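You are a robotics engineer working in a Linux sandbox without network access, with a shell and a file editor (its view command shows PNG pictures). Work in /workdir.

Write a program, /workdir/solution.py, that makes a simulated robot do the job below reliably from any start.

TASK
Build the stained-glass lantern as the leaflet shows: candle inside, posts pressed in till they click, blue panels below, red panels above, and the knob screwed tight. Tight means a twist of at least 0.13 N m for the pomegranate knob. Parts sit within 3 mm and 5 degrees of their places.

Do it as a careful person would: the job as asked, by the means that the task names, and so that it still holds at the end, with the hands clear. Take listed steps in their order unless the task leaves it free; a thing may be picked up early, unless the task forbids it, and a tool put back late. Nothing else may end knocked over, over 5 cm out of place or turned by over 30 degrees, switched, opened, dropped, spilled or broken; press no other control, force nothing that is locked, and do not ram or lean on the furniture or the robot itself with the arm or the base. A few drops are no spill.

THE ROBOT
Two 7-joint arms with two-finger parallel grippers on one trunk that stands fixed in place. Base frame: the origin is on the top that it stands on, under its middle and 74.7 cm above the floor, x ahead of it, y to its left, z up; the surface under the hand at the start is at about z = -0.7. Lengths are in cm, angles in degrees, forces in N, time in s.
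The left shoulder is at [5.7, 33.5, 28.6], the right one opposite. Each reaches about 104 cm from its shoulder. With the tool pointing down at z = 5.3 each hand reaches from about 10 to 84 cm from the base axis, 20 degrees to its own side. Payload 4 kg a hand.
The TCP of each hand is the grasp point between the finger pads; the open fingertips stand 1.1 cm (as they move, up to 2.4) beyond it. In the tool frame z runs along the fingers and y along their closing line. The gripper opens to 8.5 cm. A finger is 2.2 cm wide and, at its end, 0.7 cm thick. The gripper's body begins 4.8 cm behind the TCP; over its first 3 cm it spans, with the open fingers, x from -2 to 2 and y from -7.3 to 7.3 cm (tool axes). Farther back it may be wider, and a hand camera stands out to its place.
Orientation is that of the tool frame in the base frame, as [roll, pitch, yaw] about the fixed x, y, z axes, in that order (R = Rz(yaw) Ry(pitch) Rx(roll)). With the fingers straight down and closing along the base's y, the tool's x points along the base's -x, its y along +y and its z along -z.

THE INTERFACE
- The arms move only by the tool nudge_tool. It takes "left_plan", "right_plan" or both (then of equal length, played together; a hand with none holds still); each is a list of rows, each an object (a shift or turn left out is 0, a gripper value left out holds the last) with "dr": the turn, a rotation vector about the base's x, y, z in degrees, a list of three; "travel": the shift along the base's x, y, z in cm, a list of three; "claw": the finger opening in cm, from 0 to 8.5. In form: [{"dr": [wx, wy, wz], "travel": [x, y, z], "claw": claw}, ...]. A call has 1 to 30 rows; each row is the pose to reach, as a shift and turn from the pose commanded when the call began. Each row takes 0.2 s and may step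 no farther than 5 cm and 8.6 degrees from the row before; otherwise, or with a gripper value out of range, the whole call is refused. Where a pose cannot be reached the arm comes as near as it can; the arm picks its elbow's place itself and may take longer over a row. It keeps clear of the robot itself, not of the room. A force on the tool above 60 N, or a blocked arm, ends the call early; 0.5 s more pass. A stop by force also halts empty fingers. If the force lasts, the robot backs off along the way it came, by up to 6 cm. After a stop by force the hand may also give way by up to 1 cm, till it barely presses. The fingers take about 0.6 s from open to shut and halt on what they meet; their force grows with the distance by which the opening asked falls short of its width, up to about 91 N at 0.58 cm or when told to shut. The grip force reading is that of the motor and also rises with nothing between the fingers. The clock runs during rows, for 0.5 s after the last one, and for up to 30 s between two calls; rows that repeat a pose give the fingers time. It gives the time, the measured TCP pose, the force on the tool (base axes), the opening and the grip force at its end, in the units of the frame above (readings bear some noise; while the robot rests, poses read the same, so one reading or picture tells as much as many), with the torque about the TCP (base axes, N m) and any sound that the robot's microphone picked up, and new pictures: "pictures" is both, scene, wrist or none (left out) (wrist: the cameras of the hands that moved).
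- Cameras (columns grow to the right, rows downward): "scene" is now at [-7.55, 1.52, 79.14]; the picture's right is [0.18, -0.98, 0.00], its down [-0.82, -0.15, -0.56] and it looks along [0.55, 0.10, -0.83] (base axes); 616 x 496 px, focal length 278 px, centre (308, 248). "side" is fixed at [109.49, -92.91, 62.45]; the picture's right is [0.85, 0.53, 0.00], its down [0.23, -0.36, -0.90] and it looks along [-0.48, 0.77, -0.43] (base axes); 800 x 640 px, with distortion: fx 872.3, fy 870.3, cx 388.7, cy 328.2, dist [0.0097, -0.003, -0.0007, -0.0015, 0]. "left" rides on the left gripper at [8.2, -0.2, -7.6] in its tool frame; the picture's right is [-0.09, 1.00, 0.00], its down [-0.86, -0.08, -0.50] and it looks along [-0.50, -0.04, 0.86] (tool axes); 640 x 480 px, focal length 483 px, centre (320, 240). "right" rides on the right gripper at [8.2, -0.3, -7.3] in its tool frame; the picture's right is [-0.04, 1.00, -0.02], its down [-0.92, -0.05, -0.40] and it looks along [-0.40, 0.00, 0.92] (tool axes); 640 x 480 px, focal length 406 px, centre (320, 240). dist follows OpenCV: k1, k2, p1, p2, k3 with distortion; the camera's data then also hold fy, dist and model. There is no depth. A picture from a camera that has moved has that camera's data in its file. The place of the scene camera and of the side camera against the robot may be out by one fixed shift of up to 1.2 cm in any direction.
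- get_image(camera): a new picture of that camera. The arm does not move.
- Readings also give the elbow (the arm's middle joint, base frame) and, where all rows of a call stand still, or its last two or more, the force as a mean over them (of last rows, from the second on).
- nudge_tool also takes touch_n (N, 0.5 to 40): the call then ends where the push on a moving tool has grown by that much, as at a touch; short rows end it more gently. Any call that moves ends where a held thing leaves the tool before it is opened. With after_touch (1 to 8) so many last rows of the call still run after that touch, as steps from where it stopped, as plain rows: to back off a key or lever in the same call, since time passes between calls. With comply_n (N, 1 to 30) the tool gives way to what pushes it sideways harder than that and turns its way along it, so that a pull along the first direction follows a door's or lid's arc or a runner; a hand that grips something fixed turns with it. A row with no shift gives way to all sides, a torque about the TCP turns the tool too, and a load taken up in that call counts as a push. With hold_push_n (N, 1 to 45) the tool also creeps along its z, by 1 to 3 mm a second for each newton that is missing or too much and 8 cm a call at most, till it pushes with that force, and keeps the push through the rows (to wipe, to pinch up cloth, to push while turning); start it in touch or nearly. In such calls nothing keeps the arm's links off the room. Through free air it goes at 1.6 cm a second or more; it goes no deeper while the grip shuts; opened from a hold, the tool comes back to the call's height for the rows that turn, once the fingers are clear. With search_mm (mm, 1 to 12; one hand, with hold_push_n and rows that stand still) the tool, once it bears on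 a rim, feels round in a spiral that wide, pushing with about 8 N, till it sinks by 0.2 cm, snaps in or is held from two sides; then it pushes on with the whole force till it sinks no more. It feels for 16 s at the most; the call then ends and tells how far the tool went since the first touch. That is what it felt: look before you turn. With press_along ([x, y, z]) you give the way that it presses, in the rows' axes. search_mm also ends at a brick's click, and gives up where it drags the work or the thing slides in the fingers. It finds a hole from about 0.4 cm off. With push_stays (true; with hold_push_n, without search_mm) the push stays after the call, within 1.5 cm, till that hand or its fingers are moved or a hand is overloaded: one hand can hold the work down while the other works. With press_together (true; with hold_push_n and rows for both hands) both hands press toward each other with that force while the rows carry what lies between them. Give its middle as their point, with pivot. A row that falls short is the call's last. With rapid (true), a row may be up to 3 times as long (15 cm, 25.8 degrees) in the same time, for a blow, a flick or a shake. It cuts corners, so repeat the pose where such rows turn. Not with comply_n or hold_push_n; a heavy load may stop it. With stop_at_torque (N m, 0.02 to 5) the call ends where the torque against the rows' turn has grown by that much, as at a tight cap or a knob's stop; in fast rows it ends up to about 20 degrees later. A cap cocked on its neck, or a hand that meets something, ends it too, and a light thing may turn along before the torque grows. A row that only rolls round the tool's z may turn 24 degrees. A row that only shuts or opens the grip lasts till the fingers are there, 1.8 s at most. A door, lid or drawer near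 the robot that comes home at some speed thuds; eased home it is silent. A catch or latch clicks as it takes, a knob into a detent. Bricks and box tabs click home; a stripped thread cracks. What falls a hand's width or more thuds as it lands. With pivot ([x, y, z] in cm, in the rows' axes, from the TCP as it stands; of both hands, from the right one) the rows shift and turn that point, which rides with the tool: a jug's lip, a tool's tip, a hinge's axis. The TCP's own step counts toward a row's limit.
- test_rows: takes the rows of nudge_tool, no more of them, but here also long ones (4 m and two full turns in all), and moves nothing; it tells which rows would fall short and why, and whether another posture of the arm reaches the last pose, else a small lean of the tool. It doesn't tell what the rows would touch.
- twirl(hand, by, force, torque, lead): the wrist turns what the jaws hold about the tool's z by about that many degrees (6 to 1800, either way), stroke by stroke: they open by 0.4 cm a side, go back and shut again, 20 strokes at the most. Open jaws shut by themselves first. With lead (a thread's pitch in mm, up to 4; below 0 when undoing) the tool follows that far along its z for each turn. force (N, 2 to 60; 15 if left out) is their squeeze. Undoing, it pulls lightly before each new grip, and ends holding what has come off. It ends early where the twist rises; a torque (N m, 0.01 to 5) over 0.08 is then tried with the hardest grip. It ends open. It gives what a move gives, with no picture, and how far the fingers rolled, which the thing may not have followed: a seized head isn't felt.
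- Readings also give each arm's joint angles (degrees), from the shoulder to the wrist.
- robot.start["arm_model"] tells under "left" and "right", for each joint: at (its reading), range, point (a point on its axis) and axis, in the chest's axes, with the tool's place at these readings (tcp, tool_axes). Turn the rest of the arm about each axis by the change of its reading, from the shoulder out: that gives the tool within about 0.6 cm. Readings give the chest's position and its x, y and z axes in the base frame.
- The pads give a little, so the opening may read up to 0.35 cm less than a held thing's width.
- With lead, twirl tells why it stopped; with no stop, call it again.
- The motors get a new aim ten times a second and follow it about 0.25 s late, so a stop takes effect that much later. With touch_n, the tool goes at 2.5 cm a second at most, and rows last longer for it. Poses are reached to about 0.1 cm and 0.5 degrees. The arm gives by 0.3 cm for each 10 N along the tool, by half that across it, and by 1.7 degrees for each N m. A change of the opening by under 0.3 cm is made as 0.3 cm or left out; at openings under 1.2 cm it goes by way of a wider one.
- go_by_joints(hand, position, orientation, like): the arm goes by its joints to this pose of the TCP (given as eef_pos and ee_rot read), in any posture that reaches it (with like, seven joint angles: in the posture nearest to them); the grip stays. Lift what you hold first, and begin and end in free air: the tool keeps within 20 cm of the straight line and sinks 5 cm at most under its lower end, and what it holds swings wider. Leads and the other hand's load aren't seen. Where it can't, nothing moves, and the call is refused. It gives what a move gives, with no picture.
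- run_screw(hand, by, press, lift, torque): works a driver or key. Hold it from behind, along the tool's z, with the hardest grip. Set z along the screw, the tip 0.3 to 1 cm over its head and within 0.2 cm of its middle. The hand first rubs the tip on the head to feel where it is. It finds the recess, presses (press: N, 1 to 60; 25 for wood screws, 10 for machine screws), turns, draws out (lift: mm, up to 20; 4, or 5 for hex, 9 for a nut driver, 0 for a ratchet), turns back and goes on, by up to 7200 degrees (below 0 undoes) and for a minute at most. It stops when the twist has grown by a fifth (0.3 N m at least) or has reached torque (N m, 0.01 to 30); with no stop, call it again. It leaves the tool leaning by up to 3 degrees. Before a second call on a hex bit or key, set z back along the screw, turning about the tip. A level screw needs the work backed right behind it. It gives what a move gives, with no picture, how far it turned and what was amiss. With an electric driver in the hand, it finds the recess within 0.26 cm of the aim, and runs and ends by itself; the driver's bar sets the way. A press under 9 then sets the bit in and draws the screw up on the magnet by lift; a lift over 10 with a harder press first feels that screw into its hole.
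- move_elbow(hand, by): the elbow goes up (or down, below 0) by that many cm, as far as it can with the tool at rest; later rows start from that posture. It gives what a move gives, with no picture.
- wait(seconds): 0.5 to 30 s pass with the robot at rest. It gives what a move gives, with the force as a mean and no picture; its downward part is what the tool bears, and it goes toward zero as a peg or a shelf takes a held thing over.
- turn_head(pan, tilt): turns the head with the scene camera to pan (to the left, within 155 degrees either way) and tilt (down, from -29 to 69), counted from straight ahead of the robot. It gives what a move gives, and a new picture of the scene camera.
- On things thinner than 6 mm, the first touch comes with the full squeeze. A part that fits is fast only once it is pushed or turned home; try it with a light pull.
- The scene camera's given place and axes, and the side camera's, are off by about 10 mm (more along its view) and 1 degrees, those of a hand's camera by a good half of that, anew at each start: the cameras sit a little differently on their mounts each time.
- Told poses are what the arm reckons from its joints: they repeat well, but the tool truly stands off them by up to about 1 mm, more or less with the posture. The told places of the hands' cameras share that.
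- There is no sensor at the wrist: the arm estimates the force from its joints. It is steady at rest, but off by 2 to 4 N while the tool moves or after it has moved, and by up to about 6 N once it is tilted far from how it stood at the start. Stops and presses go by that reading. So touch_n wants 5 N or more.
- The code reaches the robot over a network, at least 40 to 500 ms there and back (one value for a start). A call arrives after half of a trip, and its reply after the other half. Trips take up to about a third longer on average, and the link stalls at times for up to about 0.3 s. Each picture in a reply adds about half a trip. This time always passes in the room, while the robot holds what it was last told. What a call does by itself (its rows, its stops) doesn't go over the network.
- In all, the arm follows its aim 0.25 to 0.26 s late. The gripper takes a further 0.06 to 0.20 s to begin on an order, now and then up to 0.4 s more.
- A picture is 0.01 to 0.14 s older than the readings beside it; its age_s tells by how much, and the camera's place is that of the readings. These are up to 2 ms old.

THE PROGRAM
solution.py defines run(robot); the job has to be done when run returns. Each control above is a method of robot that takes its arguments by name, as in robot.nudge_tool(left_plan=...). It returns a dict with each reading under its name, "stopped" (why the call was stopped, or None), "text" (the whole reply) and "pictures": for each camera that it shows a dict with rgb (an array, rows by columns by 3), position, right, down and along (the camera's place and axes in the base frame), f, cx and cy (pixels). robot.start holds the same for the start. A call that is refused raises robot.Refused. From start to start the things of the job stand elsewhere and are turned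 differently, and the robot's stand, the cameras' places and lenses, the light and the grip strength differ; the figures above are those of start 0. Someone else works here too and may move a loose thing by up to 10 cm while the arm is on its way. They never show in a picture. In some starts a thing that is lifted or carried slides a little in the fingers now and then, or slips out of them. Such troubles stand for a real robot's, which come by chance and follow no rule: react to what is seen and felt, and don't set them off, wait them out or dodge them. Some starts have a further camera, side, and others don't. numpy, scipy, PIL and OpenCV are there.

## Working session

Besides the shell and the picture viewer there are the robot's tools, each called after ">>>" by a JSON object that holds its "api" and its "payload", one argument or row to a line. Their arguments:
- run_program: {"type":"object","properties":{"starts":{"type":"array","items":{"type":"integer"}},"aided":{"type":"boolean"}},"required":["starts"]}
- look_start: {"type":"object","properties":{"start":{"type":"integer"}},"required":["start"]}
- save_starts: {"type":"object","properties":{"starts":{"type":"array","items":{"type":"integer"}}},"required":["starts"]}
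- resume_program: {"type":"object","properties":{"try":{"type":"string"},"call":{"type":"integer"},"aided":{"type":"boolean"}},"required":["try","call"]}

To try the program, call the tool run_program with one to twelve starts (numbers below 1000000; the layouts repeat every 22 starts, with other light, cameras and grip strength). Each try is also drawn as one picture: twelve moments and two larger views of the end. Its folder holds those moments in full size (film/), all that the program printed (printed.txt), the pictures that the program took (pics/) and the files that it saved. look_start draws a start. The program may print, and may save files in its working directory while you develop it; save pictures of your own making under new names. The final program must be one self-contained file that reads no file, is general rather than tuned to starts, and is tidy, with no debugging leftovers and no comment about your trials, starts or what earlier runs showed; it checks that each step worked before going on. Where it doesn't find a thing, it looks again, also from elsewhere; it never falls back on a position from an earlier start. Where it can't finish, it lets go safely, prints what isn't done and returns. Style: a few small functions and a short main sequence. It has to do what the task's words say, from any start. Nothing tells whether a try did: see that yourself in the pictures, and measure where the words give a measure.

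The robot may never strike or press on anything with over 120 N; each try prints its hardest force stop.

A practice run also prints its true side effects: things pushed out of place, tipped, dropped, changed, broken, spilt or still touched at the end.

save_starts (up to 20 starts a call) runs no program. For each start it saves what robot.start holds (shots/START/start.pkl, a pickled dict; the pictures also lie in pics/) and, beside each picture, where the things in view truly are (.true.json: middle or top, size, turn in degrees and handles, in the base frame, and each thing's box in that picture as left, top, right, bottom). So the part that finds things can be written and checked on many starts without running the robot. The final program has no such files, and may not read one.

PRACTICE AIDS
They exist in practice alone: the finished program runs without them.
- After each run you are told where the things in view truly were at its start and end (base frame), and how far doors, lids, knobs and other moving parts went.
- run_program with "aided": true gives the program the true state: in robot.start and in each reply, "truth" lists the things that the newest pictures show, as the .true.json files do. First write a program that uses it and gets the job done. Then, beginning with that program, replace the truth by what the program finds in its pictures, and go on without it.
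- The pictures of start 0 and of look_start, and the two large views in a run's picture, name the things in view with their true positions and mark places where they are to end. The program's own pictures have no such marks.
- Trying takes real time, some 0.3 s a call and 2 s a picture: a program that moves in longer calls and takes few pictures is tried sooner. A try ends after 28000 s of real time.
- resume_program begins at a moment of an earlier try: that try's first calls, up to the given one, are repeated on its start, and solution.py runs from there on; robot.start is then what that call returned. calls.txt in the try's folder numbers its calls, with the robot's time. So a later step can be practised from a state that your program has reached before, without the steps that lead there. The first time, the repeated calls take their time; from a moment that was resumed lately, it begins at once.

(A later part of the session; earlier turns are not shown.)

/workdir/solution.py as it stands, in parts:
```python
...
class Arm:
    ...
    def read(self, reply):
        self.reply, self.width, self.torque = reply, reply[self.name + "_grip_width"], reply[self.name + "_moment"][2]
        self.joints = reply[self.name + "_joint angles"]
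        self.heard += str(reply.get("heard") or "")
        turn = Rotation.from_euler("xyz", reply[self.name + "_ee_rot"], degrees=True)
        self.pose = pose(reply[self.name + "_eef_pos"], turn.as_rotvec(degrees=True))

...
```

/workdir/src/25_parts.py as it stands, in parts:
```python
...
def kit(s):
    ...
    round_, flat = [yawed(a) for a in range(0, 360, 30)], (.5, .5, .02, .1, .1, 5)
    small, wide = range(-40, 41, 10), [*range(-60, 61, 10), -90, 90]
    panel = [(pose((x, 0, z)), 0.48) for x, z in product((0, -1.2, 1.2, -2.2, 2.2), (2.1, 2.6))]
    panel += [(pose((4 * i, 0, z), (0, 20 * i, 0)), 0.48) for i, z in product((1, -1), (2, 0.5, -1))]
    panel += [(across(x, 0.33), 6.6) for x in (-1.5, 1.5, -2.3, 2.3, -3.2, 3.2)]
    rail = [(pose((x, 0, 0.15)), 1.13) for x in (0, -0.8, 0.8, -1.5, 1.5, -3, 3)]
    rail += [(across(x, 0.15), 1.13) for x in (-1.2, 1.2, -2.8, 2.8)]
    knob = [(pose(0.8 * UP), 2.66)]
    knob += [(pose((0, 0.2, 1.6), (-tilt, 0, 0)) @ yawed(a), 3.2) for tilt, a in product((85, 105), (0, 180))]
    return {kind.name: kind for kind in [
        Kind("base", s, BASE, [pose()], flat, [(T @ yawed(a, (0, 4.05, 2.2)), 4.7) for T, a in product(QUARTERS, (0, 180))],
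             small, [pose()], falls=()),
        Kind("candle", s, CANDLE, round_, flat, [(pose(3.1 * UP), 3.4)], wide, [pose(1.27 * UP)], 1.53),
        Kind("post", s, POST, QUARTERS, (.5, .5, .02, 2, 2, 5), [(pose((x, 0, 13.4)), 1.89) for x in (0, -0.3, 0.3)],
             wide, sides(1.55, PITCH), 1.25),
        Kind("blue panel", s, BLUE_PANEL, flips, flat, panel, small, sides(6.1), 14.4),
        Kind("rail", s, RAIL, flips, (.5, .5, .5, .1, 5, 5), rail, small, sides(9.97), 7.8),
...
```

```bash
cd /workdir; cut -c1-200 runs/042_start140/log.txt | head -60
```

```text
819 2050 ADVANCE knob [  51    0  -10  141   62   46 -106] [-6 20 25 66 -8 96 39]
823 2133   fit inspect 0.65 d[-0.26 -0.19  0.05] r[-5.3  7.7 -0.7] [0.65 0.65 0.65]
823 2174   plan left knob RELAY grasp [-1.75 1.03 1.42] y-100.3 t87.4 open 4.1 from [51.71 12.76 0.26] y159.5 t71.1 to [50.00 24.00 1.90] y170.2 t66.0
825 2211     l  {'touch_n': 7} [51.6, 13.43, 2.67] F [1.8, 0.8, -1.0] M 0.13 w 4.07 0.1 
826 2213     l  {} [51.61, 13.41, 2.68] F [1.9, 0.8, -0.9] M 0.13 w 3.52 56.7 
827 2215     l  {} [51.61, 13.41, 2.68] F [1.8, 0.9, -0.9] M 0.13 w 3.52 56.4 
830 2233     l  {'touch_n': 6} [51.7, 25.47, 4.04] F [2.7, 0.4, 5.3] M 0.07 w 2.93 44.5 stopped in row 12: touch
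830 2233    left [ 0.19 -0.05  0.82] of 2.0
831 2236     l  {} [51.7, 25.49, 4.04] F [1.1, -0.1, -1.1] M 0.01 w 4.05 0.0 
832 2238 ADVANCE knob [  2  59 -12  60   6  90  23] [-6 20 25 66 -8 96 39]
836 2257   fit inspect 0.63 d[-0.2  -0.43 -0.11] r[-5.5  7.1 50.7] [0.63 0.62 0.62]
836 2260   plan left knob RELAY grasp [1.65 0.00 2.09] y180.0 t65.0 open 4.7 from [50.26 23.58 1.89] y54.5 t66.5 to [54.00 24.00 -0.00] y119.5 t15.0
838 2274     l  {'touch_n': 7} [51.75, 25.65, 2.54] F [3.1, 1.5, -0.6] M -0.14 w 4.73 0.1 
839 2277     l  {} [51.74, 25.64, 2.62] F [1.2, 0.7, 0.4] M -0.04 w 2.75 47.1 
840 2279     l  {} [51.73, 25.64, 2.61] F [1.3, 0.9, 0.2] M -0.04 w 2.75 59.1 
844 2301     l  {'touch_n': 6} [53.68, 25.1, 2.59] F [0.5, 0.9, 0.6] M -0.08 w 2.75 59.1 stopped in row 14: touch
844 2301    left [0.1  0.06 0.21] of 2.0
845 2303     l  {} [53.67, 25.1, 2.58] F [1.3, 1.8, 0.2] M -0.15 w 4.73 0.2 
846 2305 ADVANCE knob [-61  67 -54 117 -12  13 100] [-6 20 25 66 -8 96 39]
850 2318     l go_by_joints {'hand': 'left', 'position': [48.0, 50.0, 40.0], 'orientation': [180.0, 0.0, -10.000000000000002], 'like': [-22, 19, 0, 66, 0, 95, 32]} [47.95, 50.01, 39.97] F [2.2, 0.5, -
854 2327   fit inspect 0.67 d[ 0.15 -0.08  0.02] r[ 0.  -0.  -1.2] [0.67 0.67 0.67]
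854 2328   plan left knob SEAT grasp [0.00 0.00 2.64] y180.0 t0.0 open 4.7 from [53.99 24.17 -0.00] y175.3 t0.0 to [42.01 7.90 22.58] y145.0 t0.0
856 2335     l  {'touch_n': 7} [54.0, 24.18, 2.63] F [-0.1, -0.2, 0.0] M 0.12 w 4.73 0.0 
857 2338     l  {} [54.0, 24.18, 2.64] F [-0.1, -0.2, 0.2] M 0.12 w 2.75 46.8 
858 2340     l  {} [54.0, 24.18, 2.64] F [0.0, 0.1, 0.1] M 0.13 w 2.75 58.7 
864 2357   fit sight 0.55 d[ 0.03 -0.    0.26] r[-0.  0.  0.] [0.45 0.4  0.15]
864 2357   fit sight 0.66 d[0.01 0.03 0.  ] r[-0.  -0.  -0.1] [0.66 0.66 0.66]
866 2368     l  {'touch_n': 6} [41.99, 7.94, 25.96] F [0.4, 1.2, -0.1] M 0.25 w 2.75 59.0 stopped in row 11: touch
866 2368    left [0.03 0.01 0.72] of 2.0
867 2453     l twirl {'hand': 'left', 'by': 360, 'force': 15, 'lead': 1.25, 'torque': 0.2} [41.91, 7.96, 25.86] F [-0.4, 0.5, -0.9] M 0.14 w 4.07 0.1 fingers rolled: 360.0 / strokes: 3
870 2545     l twirl {'hand': 'left', 'by': 360, 'force': 15, 'lead': 1.25, 'torque': 0.2} [42.11, 8.06, 25.81] F [1.3, 1.1, 0.3] M 0.04 w 4.07 0.1 fingers rolled: 360.0 / strokes: 3
873 2632     l twirl {'hand': 'left', 'by': 360, 'force': 15, 'lead': 1.25, 'torque': 0.2} [41.99, 7.92, 25.61] F [0.9, 1.0, -2.4] M -0.08 w 4.07 0.0 fingers rolled: 360.0 / strokes: 3
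876 2729     l twirl {'hand': 'left', 'by': 360, 'force': 15, 'lead': 1.25, 'torque': 0.2} [42.02, 7.96, 25.54] F [1.5, -0.3, -1.8] M -0.01 w 4.07 0.1 fingers rolled: 360.0 / strokes: 3
879 2819     l twirl {'hand': 'left', 'by': 360, 'force': 15, 'lead': 1.25, 'torque': 0.2} [41.95, 7.87, 25.38] F [1.4, 1.0, 0.1] M 0.09 w 4.07 0.0 fingers rolled: 360.0 / strokes: 3
882 2910     l twirl {'hand': 'left', 'by': 360, 'force': 15, 'lead': 1.25, 'torque': 0.2} [42.04, 8.0, 25.29] F [-0.1, 1.0, -1.1] M 0.04 w 4.07 0.1 fingers rolled: 360.0 / strokes: 3
885 2999     l twirl {'hand': 'left', 'by': 360, 'force': 15, 'lead': 1.25, 'torque': 0.2} [41.98, 7.98, 25.13] F [1.5, -0.1, -1.0] M 0.13 w 4.07 0.0 fingers rolled: 360.0 / strokes: 3
888 3053     l twirl {'hand': 'left', 'by': 360, 'force': 15, 'lead': 1.25, 'torque': 0.2} [42.0, 7.89, 25.17] F [0.4, -0.5, -0.4] M -0.06 w 4.07 0.0 fingers rolled: 21.0 / strokes: 2 / stopped: the t
891 3061     l  {} [41.93, 7.89, 25.12] F [1.1, 0.3, -1.0] M 0.02 w 2.73 59.1 
892 3075     l  {} [41.98, 7.93, 25.12] F [2.1, -0.4, 0.0] M 0.46 w 2.73 59.8 
893 3078     l  {} [41.96, 7.92, 25.11] F [1.3, 0.1, -0.7] M 0.06 w 4.0 0.1 
893 3078   TORQUE True
894 3079     l  {} [41.96, 7.91, 25.11] F [1.3, 0.0, -0.5] M 0.06 w 4.8 0.1 
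899 3088   fit check_seat 0.23 d[0.01 0.04 0.  ] r[-0.   0.  -0.3] [0.22 0.22 0.21]
899 3088   fit check_seat 0.59 d[-0.   -0.01  0.17] r[ 0.  -0.1 -0. ] 
900 3094 PRINT to do []
900 3094 PRINT calls 900 wall 3094
```

View /workdir/runs/042_start140/film.png

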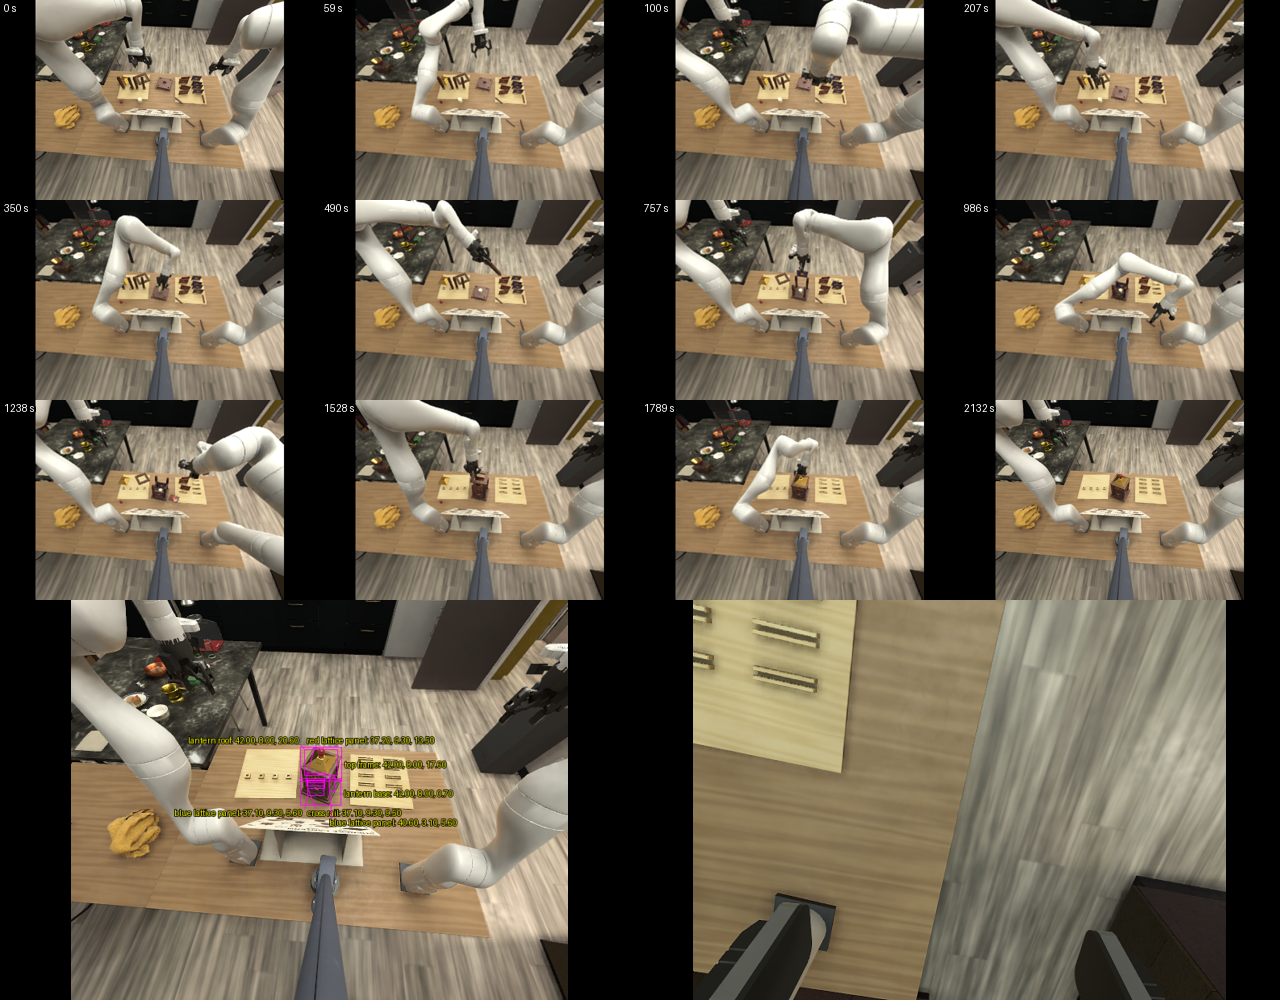

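```bash
cd /workdir; export OMP_NUM_THREADS=1 OPENBLAS_NUM_THREADS=1; sed -i 's/@ yawed(a), 3.2) for tilt, a/@ yawed(a), 3.3) for tilt, a/' src/25_parts.py; grep -n "for tilt, a" src/25_parts.py; cat src/[0-9]*.py > /tmp/final.py; python dev/unused.py; (timeout 500 python dev/mock.py 23 24 27 28 32 > /tmp/m1.txt 2>&1 &  timeout 500 python dev/mock.py 35 36 38 39 43 > /tmp/m2.txt 2>&1; wait); cut -c1-230 /tmp/m1.txt /tmp/m2.txt; cat src/30_vision.py src/35_find.py src/45_calibrate.py | grep -nE '#|"""' | cut -c1-170
```

```text
82:    knob += [(pose((0, 0.2, 1.6), (-tilt, 0, 0)) @ yawed(a), 3.3) for tilt, a in product((85, 105), (0, 180))]
1647 141 22
23 U l20 l20 l20 l l r r r r r r rH[-3.2  2.1  0. ]>[-0.8  0.   2. ]90 rH[-3.2  2.1  0. ]>[0.8 0.  2. ]90 r r r r l10 l10 r 44s
24 U l10 l10 l l l r r r r r20 r10 r10 l r r r r l l relay(l knob [32. 38.]->[38. 24.]) r 50s
27 U l10 l10 l10 l10 l r r r r r10 r20 !UNREACH[56.12 -1.94 23.86] yaw -3.8 tilt 160.0 r10 relay(r rail [ 23. -35.]->[ 38. -12.]) r r r r r l10 l10 relay(l knob [42. 39.]->[38. 24.]) r 54s
28 U l30 l30 l10 l10 l r r r r r r r r20 r r r r l10 l10 r 42s
32 U l l l l l r r r r r10 r10 r relay(r rail [ 54. -15.]->[ 38. -24.]) r10 r r r r l l l 46s
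{'rail': 9.6}
35 U relay(l base [55.  3.]->[52.  0.]) l30 l10 l l l r r r r r r r20 r10 r r r r l l relay(l knob [35. 31.]->[46. 32.]) l 52s
36 U relay(l base [65.  4.]->[50. -2.]) l10 l10 l l l r r r r r r r r20 r r r r l l l 44s
38 U U relay(l base [54.  8.]->[42.  8.]) l20 l l l l r r r r r r r10 l r r r r l l relay(l knob [35. 39.]->[46. 40.]) l 59s
39 U l10 l l l l r r r r r l r10 HAND(r rail [ 49. -43.]->[ 46. -28.]) r r r r r l l relay(l knob [35. 31.]->[38. 24.]) r 57s
43 U l l10 l l l r r r r r10 r10 r20 relay(r rail [ 20. -41.]->[38.  8.]) l r r r r l l10 r 46s
{'rail': 11.2}
1:# ---------------------------------------------------------------- edge fitting
13:    """A hand camera's picture, with the tool pose it was taken from and a mask of what is in the way."""
30:        """Hides convex pieces that are given in the tool frame."""
38:        """The picture's colours at a grid of points, and which of them it shows."""
47:    """Pairs each visible edge point with the picture's edge across it: points, pixels, normals, sharpness, weights."""
71:    """Finds the parameters q that lay shapes on the edges of views, and the share of edges that agree.
74:    """
98:    """Refines a shape's pose and tells how well it fits. Spread is the doubt along and about its own axes."""
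106:# ---------------------------------------------------------------- finding things
109:# What a part's tint should be: weights for red, green and blue, and the least that they add up to.
115:    """Points in a level plane under the cameras."""
123:    """What the views agree on in a level plane: edges (as vectors of twice their angle) and dark spots."""
136:    """The poses, turned and shifted from the resting pose, at which the shape's main outline shows best."""
156:    """How a part has moved in the hand that took the views (slid down, a post swung, the roof spun), and how well that fits."""
170:    """Where the other hand's views show a held part, which may have slid and swung between the pads, and how well."""
180:    """A held part's pose T as the pads centre and square it; along them and about their axis it is free."""
186:    """The logarithms of red, green and blue that the views show at these points, less those of the base's wood."""
192:    """How far a part's colour is from what it should be."""
197:    if "panel" in name:  # the panes beside its middle stand out from the middle one
200:    if name == "candle":  # its sides take on the colour of the ground
206:    """A standing candle is as pale as the boards and a lying panel as brown as the table. A rail is upright in case of doubt."""
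213:    """Above zero for a red panel and below for a blue one. If it stands its colour tells, else the panes that fitted."""
223:# ---------------------------------------------------------------- hand cameras
226:    """Pictures from above of this arm's half of the table."""
232:    """Pictures of one place, with the camera turned four ways."""
242:    """Corrects the camera's place by where the fingers show; returns a picture of the fingers alone."""
255:    """The rough pose and size of the lantern's base, and how well it fits."""
265:    """Finds how the camera sits on the hand, from the fingers and the base: views, base pose, kit size."""
```

```bash
cd /workdir; cat src/[0-9]*.py > solution.py; python - <<'EOF'
s=open('/workdir/solution.py').read().rstrip()+'\n'; open('/workdir/solution.py','w').write(s); compile(s,'s','exec')
EOF
cp solution.py tmp/final_043.py; cp -r src tmp/src_043; grep -nE "pickle|open\(|imwrite|truth|log\(" solution.py; wc solution.py
```

```text
562:    shown = [np.log(colours[mask > 0.9] + 10) - view.wood for view in views for colours, mask in [view.colours(points[None])]]
1225:    def into_the_open(self):
1286:        return self.into_the_open() or self.slide() or self.shove()
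 1645 10850 85290 solution.py
```

>>> {"api": "run_program", "payload": {
  "starts": [300,301,302,303,304,305,306,307,308,309]
}}

```text
start 300: the program ran to its end; ended at 1581 s after 642 calls; force stops 0; side effects: none; picture: runs/043_start300/film.png
truly, at the start (base frame, cm): lantern base middle [65.3, 4.2, 0.6], turned -76.0 degrees; lantern candle middle [40.7, 25.2, 2.4], turned 68.0 degrees; blue lattice panel middle [71.4, -33.0, 3.2], turned -73.0 degrees; red lattice panel middle [72.9, -19.7, 3.2], turned -83.0 degrees; cross rail middle [54.5, -27.6, 0.5], turned 102.0 degrees; blue lattice panel middle [64.4, -21.1, 3.2], turned -66.0 degrees; red lattice panel middle [56.3, -22.1, 3.2], turned 96.0 degrees; cross rail middle [28.2, -31.0, -0.3], turned -122.0 degrees; blue lattice panel middle [59.4, -20.7, 3.2], turned -98.0 degrees; red lattice panel middle [60.5, -34.3, 3.2], turned -74.0 degrees; cross rail middle [47.6, -22.5, 0.5], turned 91.0 degrees; blue lattice panel middle [68.1, -33.5, 3.2], turned 96.0 degrees; red lattice panel middle [57.7, -34.7, 3.2], turned -84.0 degrees; cross rail middle [51.8, -42.9, 0.5], turned -42.0 degrees; top frame middle [62.6, 28.4, 0.5], turned -53.0 degrees; lantern roof middle [57.1, 40.8, 3.0], turned -63.0 degrees
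truly, at the end (base frame, cm): lantern base middle [48.0, -1.9, 0.6], turned -116.0 degrees; lantern candle middle [48.0, -1.9, 2.9], turned 38.0 degrees; blue lattice panel middle [52.4, -3.9, 5.3], turned 64.0 degrees; red lattice panel middle [50.0, 2.5, 12.9], turned 154.0 degrees; cross rail middle [52.4, -3.9, 9.1], turned -116.0 degrees; blue lattice panel middle [50.1, 2.6, 5.2], turned -26.0 degrees; red lattice panel middle [43.6, 0.2, 12.9], turned 64.0 degrees; cross rail middle [45.9, -6.2, 9.1], turned 154.0 degrees; blue lattice panel middle [45.9, -6.2, 5.2], turned 154.0 degrees; red lattice panel middle [46.0, -6.3, 12.9], turned -25.0 degrees; cross rail middle [50.1, 2.5, 9.1], turned -26.0 degrees; blue lattice panel middle [43.6, 0.3, 5.2], turned -116.0 degrees; red lattice panel middle [52.4, -3.9, 12.9], turned 64.0 degrees; cross rail middle [43.6, 0.2, 9.1], turned 64.0 degrees; top frame middle [48.0, -1.9, 16.9], turned -26.0 degrees; lantern roof middle [48.0, -1.9, 19.8], turned -117.0 degrees
Looking again: the hand missed the knob
The lantern is built.

start 301: the program did not end by itself; ended at 611 s after 262 calls; force stops 1, the hardest at 79 N; side effects: none; picture: runs/043_start301/film.png
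truly, at the start (base frame, cm): lantern base middle [46.9, -8.5, 1.1], turned 79.0 degrees; lantern candle middle [43.5, 30.2, 3.0], turned 73.0 degrees; blue lattice panel middle [49.2, -41.6, 3.9], turned -95.0 degrees; red lattice panel middle [60.2, -42.5, 3.9], turned -95.0 degrees; cross rail middle [43.9, -29.0, 1.0], turned -66.0 degrees; blue lattice panel middle [65.8, -43.0, 3.9], turned -95.0 degrees; red lattice panel middle [63.4, -27.9, 3.9], turned -99.0 degrees; cross rail middle [35.6, -29.5, 0.3], turned -101.0 degrees; blue lattice panel middle [57.1, -29.0, 3.9], turned -92.0 degrees; red lattice panel middle [52.5, -26.8, 3.9], turned -100.0 degrees; cross rail middle [30.0, -43.7, 0.3], turned -20.0 degrees; blue lattice panel middle [52.4, -42.1, 3.9], turned -83.0 degrees; red lattice panel middle [66.9, -29.5, 3.9], turned -95.0 degrees; cross rail middle [39.2, -50.2, 0.3], turned 166.0 degrees; top frame middle [69.8, 15.3, 1.1], turned 108.0 degrees; lantern roof middle [66.0, 34.1, 3.7], turned 70.0 degrees
truly, at the end (base frame, cm): lantern base middle [29.3, -18.3, 1.1], turned 81.0 degrees; lantern candle middle [29.3, -18.3, 3.6], turned 98.0 degrees; blue lattice panel middle [48.1, -47.3, 3.9], turned -83.0 degrees; red lattice panel middle [59.6, -47.7, 3.9], turned -83.0 degrees; cross rail middle [40.6, -36.1, 1.0], turned -58.0 degrees; blue lattice panel middle [65.3, -48.2, 3.9], turned -83.0 degrees; red lattice panel middle [61.9, -38.7, 3.1], turned -83.0 degrees; cross rail middle [33.8, -31.4, 0.3], turned -82.0 degrees; blue lattice panel middle [57.0, -38.4, 1.8], turned -94.0 degrees; red lattice panel middle [44.7, -32.2, 1.6], turned -81.0 degrees; cross rail middle [30.0, -43.7, 0.3], turned -20.0 degrees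; blue lattice panel middle [50.6, -47.1, 3.1], turned -83.0 degrees; red lattice panel middle [64.4, -39.1, 3.9], turned -83.0 degrees; cross rail middle [39.4, -57.3, 0.3], turned -173.0 degrees; top frame middle [68.4, 21.3, 1.1], turned 111.0 degrees; lantern roof middle [65.8, 34.8, 3.6], turned 93.0 degrees
Looking again: the lantern is not where it was

start 302: the program ran to its end; ended at 1690 s after 703 calls; force stops 0; side effects: none; picture: runs/043_start302/film.png
truly, at the start (base frame, cm): lantern base middle [53.8, 8.3, 1.3], turned -34.0 degrees; lantern candle middle [35.2, 25.7, 3.2], turned 19.0 degrees; blue lattice panel middle [66.5, -10.1, 4.1], turned -78.0 degrees; red lattice panel middle [53.9, -12.6, 4.1], turned 93.0 degrees; cross rail middle [44.3, -12.5, 1.2], turned 121.0 degrees; blue lattice panel middle [47.3, -25.7, 4.1], turned 87.0 degrees; red lattice panel middle [61.0, -11.6, 4.1], turned 95.0 degrees; cross rail middle [31.4, -22.0, 0.4], turned 109.0 degrees; blue lattice panel middle [65.7, -25.6, 4.1], turned 93.0 degrees; red lattice panel middle [55.8, -25.6, 4.1], turned -87.0 degrees; cross rail middle [42.6, -21.5, 1.2], turned -53.0 degrees; blue lattice panel middle [48.3, -12.9, 4.1], turned -87.0 degrees; red lattice panel middle [62.0, -25.1, 4.1], turned -82.0 degrees; cross rail middle [37.3, -30.0, 1.2], turned 75.0 degrees; top frame middle [54.2, 32.3, 1.2], turned -80.0 degrees; lantern roof middle [49.0, 50.7, 3.8], turned -114.0 degrees
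truly, at the end (base frame, cm): lantern base middle [46.0, 8.0, 1.3], turned -58.0 degrees; lantern candle middle [46.0, 8.0, 3.8], turned 118.0 degrees; blue lattice panel middle [43.3, 12.4, 6.3], turned -148.0 degrees; red lattice panel middle [41.7, 5.2, 14.4], turned 122.0 degrees; cross rail middle [43.2, 12.4, 10.4], turned 32.0 degrees; blue lattice panel middle [48.7, 3.6, 6.3], turned 32.0 degrees; red lattice panel middle [48.7, 3.6, 14.4], turned 32.0 degrees; cross rail middle [41.6, 5.2, 10.4], turned 122.0 degrees; blue lattice panel middle [50.5, 10.7, 6.3], turned 122.0 degrees; red lattice panel middle [50.5, 10.7, 14.4], turned -58.0 degrees; cross rail middle [50.4, 10.8, 10.4], turned 122.0 degrees; blue lattice panel middle [41.6, 5.2, 6.3], turned -58.0 degrees; red lattice panel middle [43.3, 12.4, 14.4], turned -148.0 degrees; cross rail middle [48.8, 3.6, 10.4], turned 32.0 degrees; top frame middle [46.0, 8.0, 18.7], turned -149.0 degrees; lantern roof middle [46.0, 8.0, 21.8], turned -150.0 degrees
Looking again: a part slipped from the right hand
Looking again: a part slipped from the left hand
The lantern is built.

start 303: the program ran to its end; ended at 1483 s after 610 calls; force stops 0; side effects: none; picture: runs/043_start303/film.png
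truly, at the start (base frame, cm): lantern base middle [50.3, 0.5, 1.2], turned -159.0 degrees; lantern candle middle [30.7, 34.8, 3.0], turned 84.0 degrees; blue lattice panel middle [66.9, -22.5, 3.8], turned -93.0 degrees; red lattice panel middle [65.0, -34.1, 3.8], turned -111.0 degrees; cross rail middle [34.7, -20.8, 0.3], turned -141.0 degrees; blue lattice panel middle [53.1, -32.9, 3.8], turned -88.0 degrees; red lattice panel middle [61.7, -22.7, 3.8], turned -93.0 degrees; cross rail middle [48.7, -43.5, 0.3], turned 8.0 degrees; blue lattice panel middle [56.5, -22.6, 3.8], turned -96.0 degrees; red lattice panel middle [57.7, -33.6, 3.8], turned -95.0 degrees; cross rail middle [42.9, -33.6, 1.1], turned -133.0 degrees; blue lattice panel middle [50.9, -18.3, 3.8], turned -99.0 degrees; red lattice panel middle [61.8, -34.6, 3.8], turned -96.0 degrees; cross rail middle [20.3, -25.7, 0.3], turned -157.0 degrees; top frame middle [53.8, 25.7, 1.1], turned -167.0 degrees; lantern roof middle [57.0, 40.0, 3.6], turned -100.0 degrees
truly, at the end (base frame, cm): lantern base middle [50.3, 0.5, 1.2], turned -159.0 degrees; lantern candle middle [50.3, 0.5, 3.5], turned 117.0 degrees; blue lattice panel middle [54.9, 2.2, 5.9], turned -69.0 degrees; red lattice panel middle [45.7, -1.2, 13.7], turned -69.0 degrees; cross rail middle [52.1, -4.1, 9.8], turned -159.0 degrees; blue lattice panel middle [52.0, -4.1, 5.9], turned -159.0 degrees; red lattice panel middle [54.9, 2.3, 13.7], turned -69.0 degrees; cross rail middle [45.7, -1.3, 9.8], turned 111.0 degrees; blue lattice panel middle [45.7, -1.2, 5.9], turned -70.0 degrees; red lattice panel middle [52.0, -4.1, 13.7], turned -159.0 degrees; cross rail middle [54.9, 2.3, 9.8], turned -69.0 degrees;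 blue lattice panel middle [48.5, 5.1, 5.9], turned -160.0 degrees; red lattice panel middle [48.5, 5.1, 13.7], turned -160.0 degrees; cross rail middle [48.6, 5.1, 9.8], turned -160.0 degrees; top frame middle [50.3, 0.5, 17.7], turned 110.0 degrees; lantern roof middle [50.3, 0.5, 20.6], turned -161.0 degrees
The lantern is built.

start 304: the program ran to its end; ended at 1522 s after 631 calls; force stops 0; side effects: none; picture: runs/043_start304/film.png
truly, at the start (base frame, cm): lantern base middle [56.0, -0.1, 0.9], turned -180.0 degrees; lantern candle middle [39.7, 31.1, 2.7], turned 20.0 degrees; blue lattice panel middle [68.5, -18.5, 3.5], turned -89.0 degrees; red lattice panel middle [63.1, -18.6, 3.5], turned -89.0 degrees; cross rail middle [39.0, -21.0, 0.0], turned -101.0 degrees; blue lattice panel middle [68.6, -31.6, 3.5], turned -89.0 degrees; red lattice panel middle [55.5, -19.9, 3.5], turned 95.0 degrees; cross rail middle [39.1, -39.7, 0.0], turned -97.0 degrees; blue lattice panel middle [63.3, -31.6, 3.5], turned 91.0 degrees; red lattice panel middle [50.5, -17.5, 3.5], turned -85.0 degrees; cross rail middle [48.8, -42.5, 0.0], turned 165.0 degrees; blue lattice panel middle [59.9, -30.7, 3.5], turned -93.0 degrees; red lattice panel middle [54.2, -31.3, 3.5], turned -82.0 degrees; cross rail middle [37.1, -32.1, 0.4], turned 178.0 degrees; top frame middle [60.3, 25.8, 0.8], turned -44.0 degrees; lantern roof middle [63.6, 43.8, 3.3], turned 59.0 degrees
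truly, at the end (base frame, cm): lantern base middle [49.8, 2.0, 0.9], turned 152.0 degrees; lantern candle middle [49.8, 2.0, 3.3], turned 59.0 degrees; blue lattice panel middle [54.2, -0.3, 5.7], turned -118.0 degrees; red lattice panel middle [54.2, -0.3, 13.5], turned -117.0 degrees; cross rail middle [47.5, -2.4, 9.6], turned 153.0 degrees; blue lattice panel middle [52.1, 6.4, 5.7], turned 152.0 degrees; red lattice panel middle [52.0, 6.5, 13.5], turned -27.0 degrees; cross rail middle [45.3, 4.3, 9.6], turned 63.0 degrees; blue lattice panel middle [47.5, -2.4, 5.7], turned -28.0 degrees; red lattice panel middle [47.5, -2.4, 13.5], turned 153.0 degrees; cross rail middle [54.2, -0.3, 9.6], turned -117.0 degrees; blue lattice panel middle [45.4, 4.4, 5.7], turned -118.0 degrees; red lattice panel middle [45.3, 4.3, 13.5], turned 62.0 degrees; cross rail middle [52.0, 6.5, 9.6], turned 153.0 degrees; top frame middle [49.8, 2.0, 17.6], turned -28.0 degrees; lantern roof middle [49.8, 2.0, 20.6], turned -29.0 degrees
The lantern is built.

start 305: the program ran to its end; ended at 1611 s after 654 calls; force stops 0; side effects: none; picture: runs/043_start305/film.png
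truly, at the start (base frame, cm): lantern base middle [49.5, -14.3, 0.5], turned 74.0 degrees; lantern candle middle [48.3, 6.9, 2.3], turned -36.0 degrees; blue lattice panel middle [64.7, -51.4, 3.2], turned -92.0 degrees; red lattice panel middle [66.6, -38.9, 3.2], turned -97.0 degrees; cross rail middle [40.1, -33.7, 0.4], turned 100.0 degrees; blue lattice panel middle [53.9, -51.0, 3.2], turned 88.0 degrees; red lattice panel middle [61.5, -50.6, 3.2], turned -107.0 degrees; cross rail middle [41.0, -57.6, 0.4], turned -179.0 degrees; blue lattice panel middle [46.7, -52.2, 3.2], turned 96.0 degrees; red lattice panel middle [47.6, -37.7, 3.2], turned -90.0 degrees; cross rail middle [25.6, -48.8, -0.4], turned -44.0 degrees; blue lattice panel middle [59.8, -38.0, 3.2], turned 87.0 degrees; red lattice panel middle [52.0, -38.4, 3.2], turned 89.0 degrees; cross rail middle [38.1, -42.6, 0.4], turned 169.0 degrees; top frame middle [65.4, 1.3, 0.4], turned 32.0 degrees; lantern roof middle [63.7, 25.4, 2.9], turned 73.0 degrees
truly, at the end (base frame, cm): lantern base middle [49.5, -14.3, 0.5], turned 62.0 degrees; lantern candle middle [49.5, -14.3, 2.9], turned -65.0 degrees; blue lattice panel middle [53.9, -16.7, 5.3], turned 62.0 degrees; red lattice panel middle [51.8, -9.8, 13.3], turned 152.0 degrees; cross rail middle [54.0, -16.6, 9.3], turned -118.0 degrees; blue lattice panel middle [51.8, -9.8, 5.3], turned 152.0 degrees; red lattice panel middle [47.2, -18.8, 13.3], turned 152.0 degrees; cross rail middle [45.0, -12.0, 9.3], turned -118.0 degrees; blue lattice panel middle [47.1, -18.7, 5.3], turned 152.0 degrees; red lattice panel middle [45.0, -12.0, 13.3], turned -118.0 degrees; cross rail middle [47.2, -18.8, 9.3], turned -28.0 degrees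; blue lattice panel middle [45.0, -12.0, 5.3], turned 62.0 degrees; red lattice panel middle [53.9, -16.6, 13.3], turned 62.0 degrees; cross rail middle [51.8, -9.8, 9.3], turned 152.0 degrees; top frame middle [49.5, -14.3, 17.4], turned -28.0 degrees; lantern roof middle [49.5, -14.3, 20.4], turned 61.0 degrees
Looking again: a part slipped from the right hand
The lantern is built.

start 306: the program ran to its end; ended at 1447 s after 569 calls; force stops 0; side effects: none; picture: runs/043_start306/film.png
truly, at the start (base frame, cm): lantern base middle [42.0, -4.4, 1.1], turned -83.0 degrees; lantern candle middle [37.8, 23.9, 2.9], turned 180.0 degrees; blue lattice panel middle [52.5, -39.1, 3.7], turned -90.0 degrees; red lattice panel middle [58.8, -25.2, 3.7], turned 95.0 degrees; cross rail middle [43.4, -37.2, 1.0], turned -61.0 degrees; blue lattice panel middle [68.0, -36.0, 3.7], turned 97.0 degrees; red lattice panel middle [47.2, -26.8, 3.7], turned 84.0 degrees; cross rail middle [27.1, -46.7, 0.2], turned -31.0 degrees; blue lattice panel middle [57.7, -37.9, 3.7], turned -79.0 degrees; red lattice panel middle [56.1, -26.3, 3.7], turned 98.0 degrees; cross rail middle [28.1, -32.4, 0.2], turned -43.0 degrees; blue lattice panel middle [63.0, -36.9, 3.7], turned -89.0 degrees; red lattice panel middle [66.8, -24.5, 3.7], turned -90.0 degrees; cross rail middle [44.1, -45.9, 1.0], turned -112.0 degrees; top frame middle [56.9, 13.9, 1.0], turned -43.0 degrees; lantern roof middle [61.4, 38.6, 3.5], turned 179.0 degrees
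truly, at the end (base frame, cm): lantern base middle [41.9, -4.3, 1.1], turned -92.0 degrees; lantern candle middle [41.9, -4.3, 3.4], turned -157.0 degrees; blue lattice panel middle [46.8, -4.5, 5.8], turned 88.0 degrees; red lattice panel middle [42.0, 0.6, 13.4], turned -2.0 degrees; cross rail middle [46.8, -4.4, 9.6], turned 88.0 degrees; blue lattice panel middle [37.1, -4.2, 5.8], turned -91.0 degrees; red lattice panel middle [46.8, -4.4, 13.4], turned 88.0 degrees; cross rail middle [37.0, -4.2, 9.6], turned 88.0 degrees; blue lattice panel middle [42.0, 0.6, 5.8], turned -2.0 degrees; red lattice panel middle [41.8, -9.2, 13.4], turned -2.0 degrees; cross rail middle [41.8, -9.2, 9.6], turned -2.0 degrees; blue lattice panel middle [41.8, -9.2, 5.8], turned 178.0 degrees; red lattice panel middle [37.0, -4.2, 13.4], turned -92.0 degrees; cross rail middle [42.1, 0.6, 9.6], turned 178.0 degrees; top frame middle [41.9, -4.3, 17.4], turned -92.0 degrees; lantern roof middle [41.9, -4.3, 20.3], turned 87.0 degrees
The lantern is built.

start 307: the program ran to its end; ended at 1387 s after 584 calls; force stops 0; side effects: none; picture: runs/043_start307/film.png
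truly, at the start (base frame, cm): lantern base middle [48.4, -7.3, 0.8], turned 30.0 degrees; lantern candle middle [38.8, 10.6, 1.8], turned 171.0 degrees; blue lattice panel middle [47.0, -43.8, 3.4], turned -92.0 degrees; red lattice panel middle [65.1, -45.5, 3.4], turned -95.0 degrees; cross rail middle [40.9, -33.2, 0.7], turned 128.0 degrees; blue lattice panel middle [58.7, -46.0, 3.4], turned -95.0 degrees; red lattice panel middle [57.5, -33.6, 3.4], turned -76.0 degrees; cross rail middle [39.7, -41.1, 0.7], turned -87.0 degrees; blue lattice panel middle [53.2, -33.2, 3.4], turned -92.0 degrees; red lattice panel middle [55.0, -46.0, 3.4], turned -92.0 degrees; cross rail middle [32.8, -31.9, 0.0], turned -95.0 degrees; blue lattice panel middle [49.4, -32.5, 3.4], turned -95.0 degrees; red lattice panel middle [65.0, -33.8, 3.4], turned -95.0 degrees; cross rail middle [19.5, -41.1, 0.0], turned 84.0 degrees; top frame middle [68.2, 11.6, 0.8], turned 63.0 degrees; lantern roof middle [73.4, 28.3, 3.2], turned -95.0 degrees
truly, at the end (base frame, cm): lantern base middle [48.3, -7.4, 0.8], turned 29.0 degrees; lantern candle middle [48.3, -7.4, 3.2], turned 147.0 degrees; blue lattice panel middle [52.6, -5.1, 5.5], turned 119.0 degrees; red lattice panel middle [45.9, -3.2, 13.1], turned 29.0 degrees; cross rail middle [52.5, -5.1, 9.3], turned -61.0 degrees; blue lattice panel middle [44.1, -9.9, 5.5], turned 119.0 degrees; red lattice panel middle [50.6, -11.7, 13.1], turned 29.0 degrees; cross rail middle [45.9, -3.2, 9.3], turned 29.0 degrees; blue lattice panel middle [50.7, -11.7, 5.5], turned -151.0 degrees; red lattice panel middle [44.2, -9.9, 13.1], turned 119.0 degrees; cross rail middle [50.7, -11.6, 9.3], turned -151.0 degrees; blue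 lattice panel middle [46.0, -3.2, 5.5], turned -151.0 degrees; red lattice panel middle [52.5, -5.0, 13.1], turned -61.0 degrees; cross rail middle [44.1, -9.9, 9.3], turned -60.0 degrees; top frame middle [48.3, -7.4, 17.0], turned 29.0 degrees; lantern roof middle [48.3, -7.4, 19.9], turned -152.0 degrees
The lantern is built.

start 308: the program ran to its end; ended at 1921 s after 706 calls; force stops 0; side effects: none; picture: runs/043_start308/film.png
truly, at the start (base frame, cm): lantern base middle [57.4, 6.8, 0.7], turned 35.0 degrees; lantern candle middle [30.4, 42.4, 1.7], turned -156.0 degrees; blue lattice panel middle [64.3, -15.7, 3.3], turned -88.0 degrees; red lattice panel middle [48.7, -25.9, 3.3], turned 82.0 degrees; cross rail middle [43.3, -12.1, 0.6], turned -54.0 degrees; blue lattice panel middle [59.4, -14.3, 3.3], turned -100.0 degrees; red lattice panel middle [61.5, -26.4, 3.3], turned -94.0 degrees; cross rail middle [25.4, -21.5, -0.1], turned 96.0 degrees; blue lattice panel middle [64.3, -28.3, 3.3], turned 82.0 degrees; red lattice panel middle [50.5, -13.3, 3.3], turned -98.0 degrees; cross rail middle [32.6, -11.0, -0.1], turned 95.0 degrees; blue lattice panel middle [51.7, -28.2, 3.3], turned -96.0 degrees; red lattice panel middle [55.5, -15.8, 3.3], turned -99.0 degrees; cross rail middle [30.0, -23.4, -0.1], turned 112.0 degrees; top frame middle [59.3, 33.9, 0.7], turned -14.0 degrees; lantern roof middle [61.8, 52.5, 2.8], turned 136.0 degrees
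truly, at the end (base frame, cm): lantern base middle [45.9, 7.9, 0.7], turned 2.0 degrees; lantern candle middle [45.9, 7.9, 3.1], turned 134.0 degrees; blue lattice panel middle [50.8, 8.1, 5.4], turned -88.0 degrees; red lattice panel middle [50.8, 8.1, 13.1], turned 92.0 degrees; cross rail middle [50.8, 8.1, 9.3], turned 92.0 degrees; blue lattice panel middle [41.0, 7.8, 5.4], turned -88.0 degrees; red lattice panel middle [46.0, 3.1, 13.1], turned -178.0 degrees; cross rail middle [45.8, 12.9, 9.3], turned -178.0 degrees; blue lattice panel middle [45.7, 12.9, 5.4], turned 2.0 degrees; red lattice panel middle [41.0, 7.8, 13.1], turned -89.0 degrees; cross rail middle [41.0, 7.8, 9.3], turned 92.0 degrees; blue lattice panel middle [46.0, 3.0, 5.4], turned -178.0 degrees; red lattice panel middle [45.7, 12.8, 13.1], turned -178.0 degrees; cross rail middle [46.1, 3.0, 9.3], turned -178.0 degrees; top frame middle [45.9, 7.9, 17.1], turned -89.0 degrees; lantern roof middle [45.9, 7.9, 20.1], turned 0.0 degrees
Looking again: a part slipped from the right hand
Looking again: a part slipped from the left hand
The lantern is built.

start 309: the simulator could not run this start; take another
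```

```bash
cd /workdir; ls runs/043_start301 runs/043_start309 runs/043_start301/film; cat runs/043_start301/printed.txt; cat runs/043_start309/printed.txt; tail -5 runs/043_start309/calls.txt; tail -75 runs/043_start301/calls.txt | paste - - - ; ls runs/043_start301/pics | grep png | tail -40 | tr '\n' ' '
```

```text
runs/043_start301:
calls.txt
film
film.png
pics
printed.txt
solution.py

runs/043_start301/film:
00_0s.png
01_29s.png
02_63s.png
03_90s.png
04_110s.png
05_173s.png
06_205s.png
07_256s.png
08_302s.png
09_381s.png
10_507s.png
11_611s.png
Looking again: the lantern is not where it was
188 404.3 s get_image	189 406.5 s nudge_tool	190 406.7 s get_image
191 408.7 s nudge_tool	192 408.9 s get_image	193 410.9 s nudge_tool
194 411.1 s get_image	195 413.1 s nudge_tool	196 413.3 s get_image
197 414.8 s nudge_tool	198 416.5 s nudge_tool	199 419.8 s nudge_tool
200 454.1 s nudge_tool	201 454.3 s get_image	202 459.0 s nudge_tool
203 459.2 s get_image	204 461.9 s nudge_tool	205 462.1 s get_image
206 464.8 s nudge_tool	207 465.0 s get_image	208 467.7 s nudge_tool
209 467.9 s get_image	210 472.2 s nudge_tool	211 472.4 s get_image
212 507.2 s nudge_tool	213 508.5 s nudge_tool	214 510.4 s nudge_tool
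215 512.5 s nudge_tool	216 514.6 s nudge_tool	217 514.8 s get_image
218 516.8 s nudge_tool	219 517.0 s get_image	220 519.0 s nudge_tool
221 519.2 s get_image	222 521.3 s nudge_tool	223 521.5 s get_image
224 523.5 s nudge_tool	225 523.7 s get_image	226 525.7 s nudge_tool
227 525.9 s get_image	228 527.9 s nudge_tool	229 528.1 s get_image
230 530.1 s nudge_tool	231 530.3 s get_image	232 532.4 s nudge_tool
233 532.6 s get_image	234 534.6 s nudge_tool	235 534.8 s get_image
236 536.8 s nudge_tool	237 537.0 s get_image	238 539.1 s nudge_tool
239 539.2 s get_image	240 540.7 s nudge_tool	241 543.5 s nudge_tool
242 547.1 s nudge_tool	243 555.6 s nudge_tool	244 555.8 s get_image
245 558.5 s nudge_tool	246 558.7 s get_image	247 561.3 s nudge_tool
248 561.6 s get_image	249 565.6 s nudge_tool	250 565.8 s get_image
251 570.3 s nudge_tool	252 570.5 s get_image	253 574.5 s nudge_tool
254 577.8 s nudge_tool	255 581.6 s nudge_tool	256 586.4 s nudge_tool
257 590.3 s go_by_joints	258 595.4 s nudge_tool	259 598.5 s nudge_tool
260 602.3 s nudge_tool	261 606.9 s nudge_tool	262 610.4 s go_by_joints
171_left.png 174_left.png 176_left.png 185_left.png 187_left.png 206_right.png 208_right.png 210_right.png 212_right.png 214_right.png 216_right.png 219_right.png 221_right.png 223_right.png 225_right.png 227_right.png 229_right.png 235_right.png 237_right.png 239_right.png 241_right.png 243_right.png 245_right.png 252_left.png 254_left.png 256_left.png 258_left.png 260_left.png 262_left.png 264_left.png 266_left.png 268_left.png 271_left.png 273_left.png 275_left.png 280_left.png 282_left.png 284_left.png 287_left.png 289_left.png ls: cannot access 'runs/043_start309': No such file or directory
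cat: runs/043_start309/printed.txt: No such file or directory
tail: cannot open 'runs/043_start309/calls.txt' for reading: No such file or directory
```

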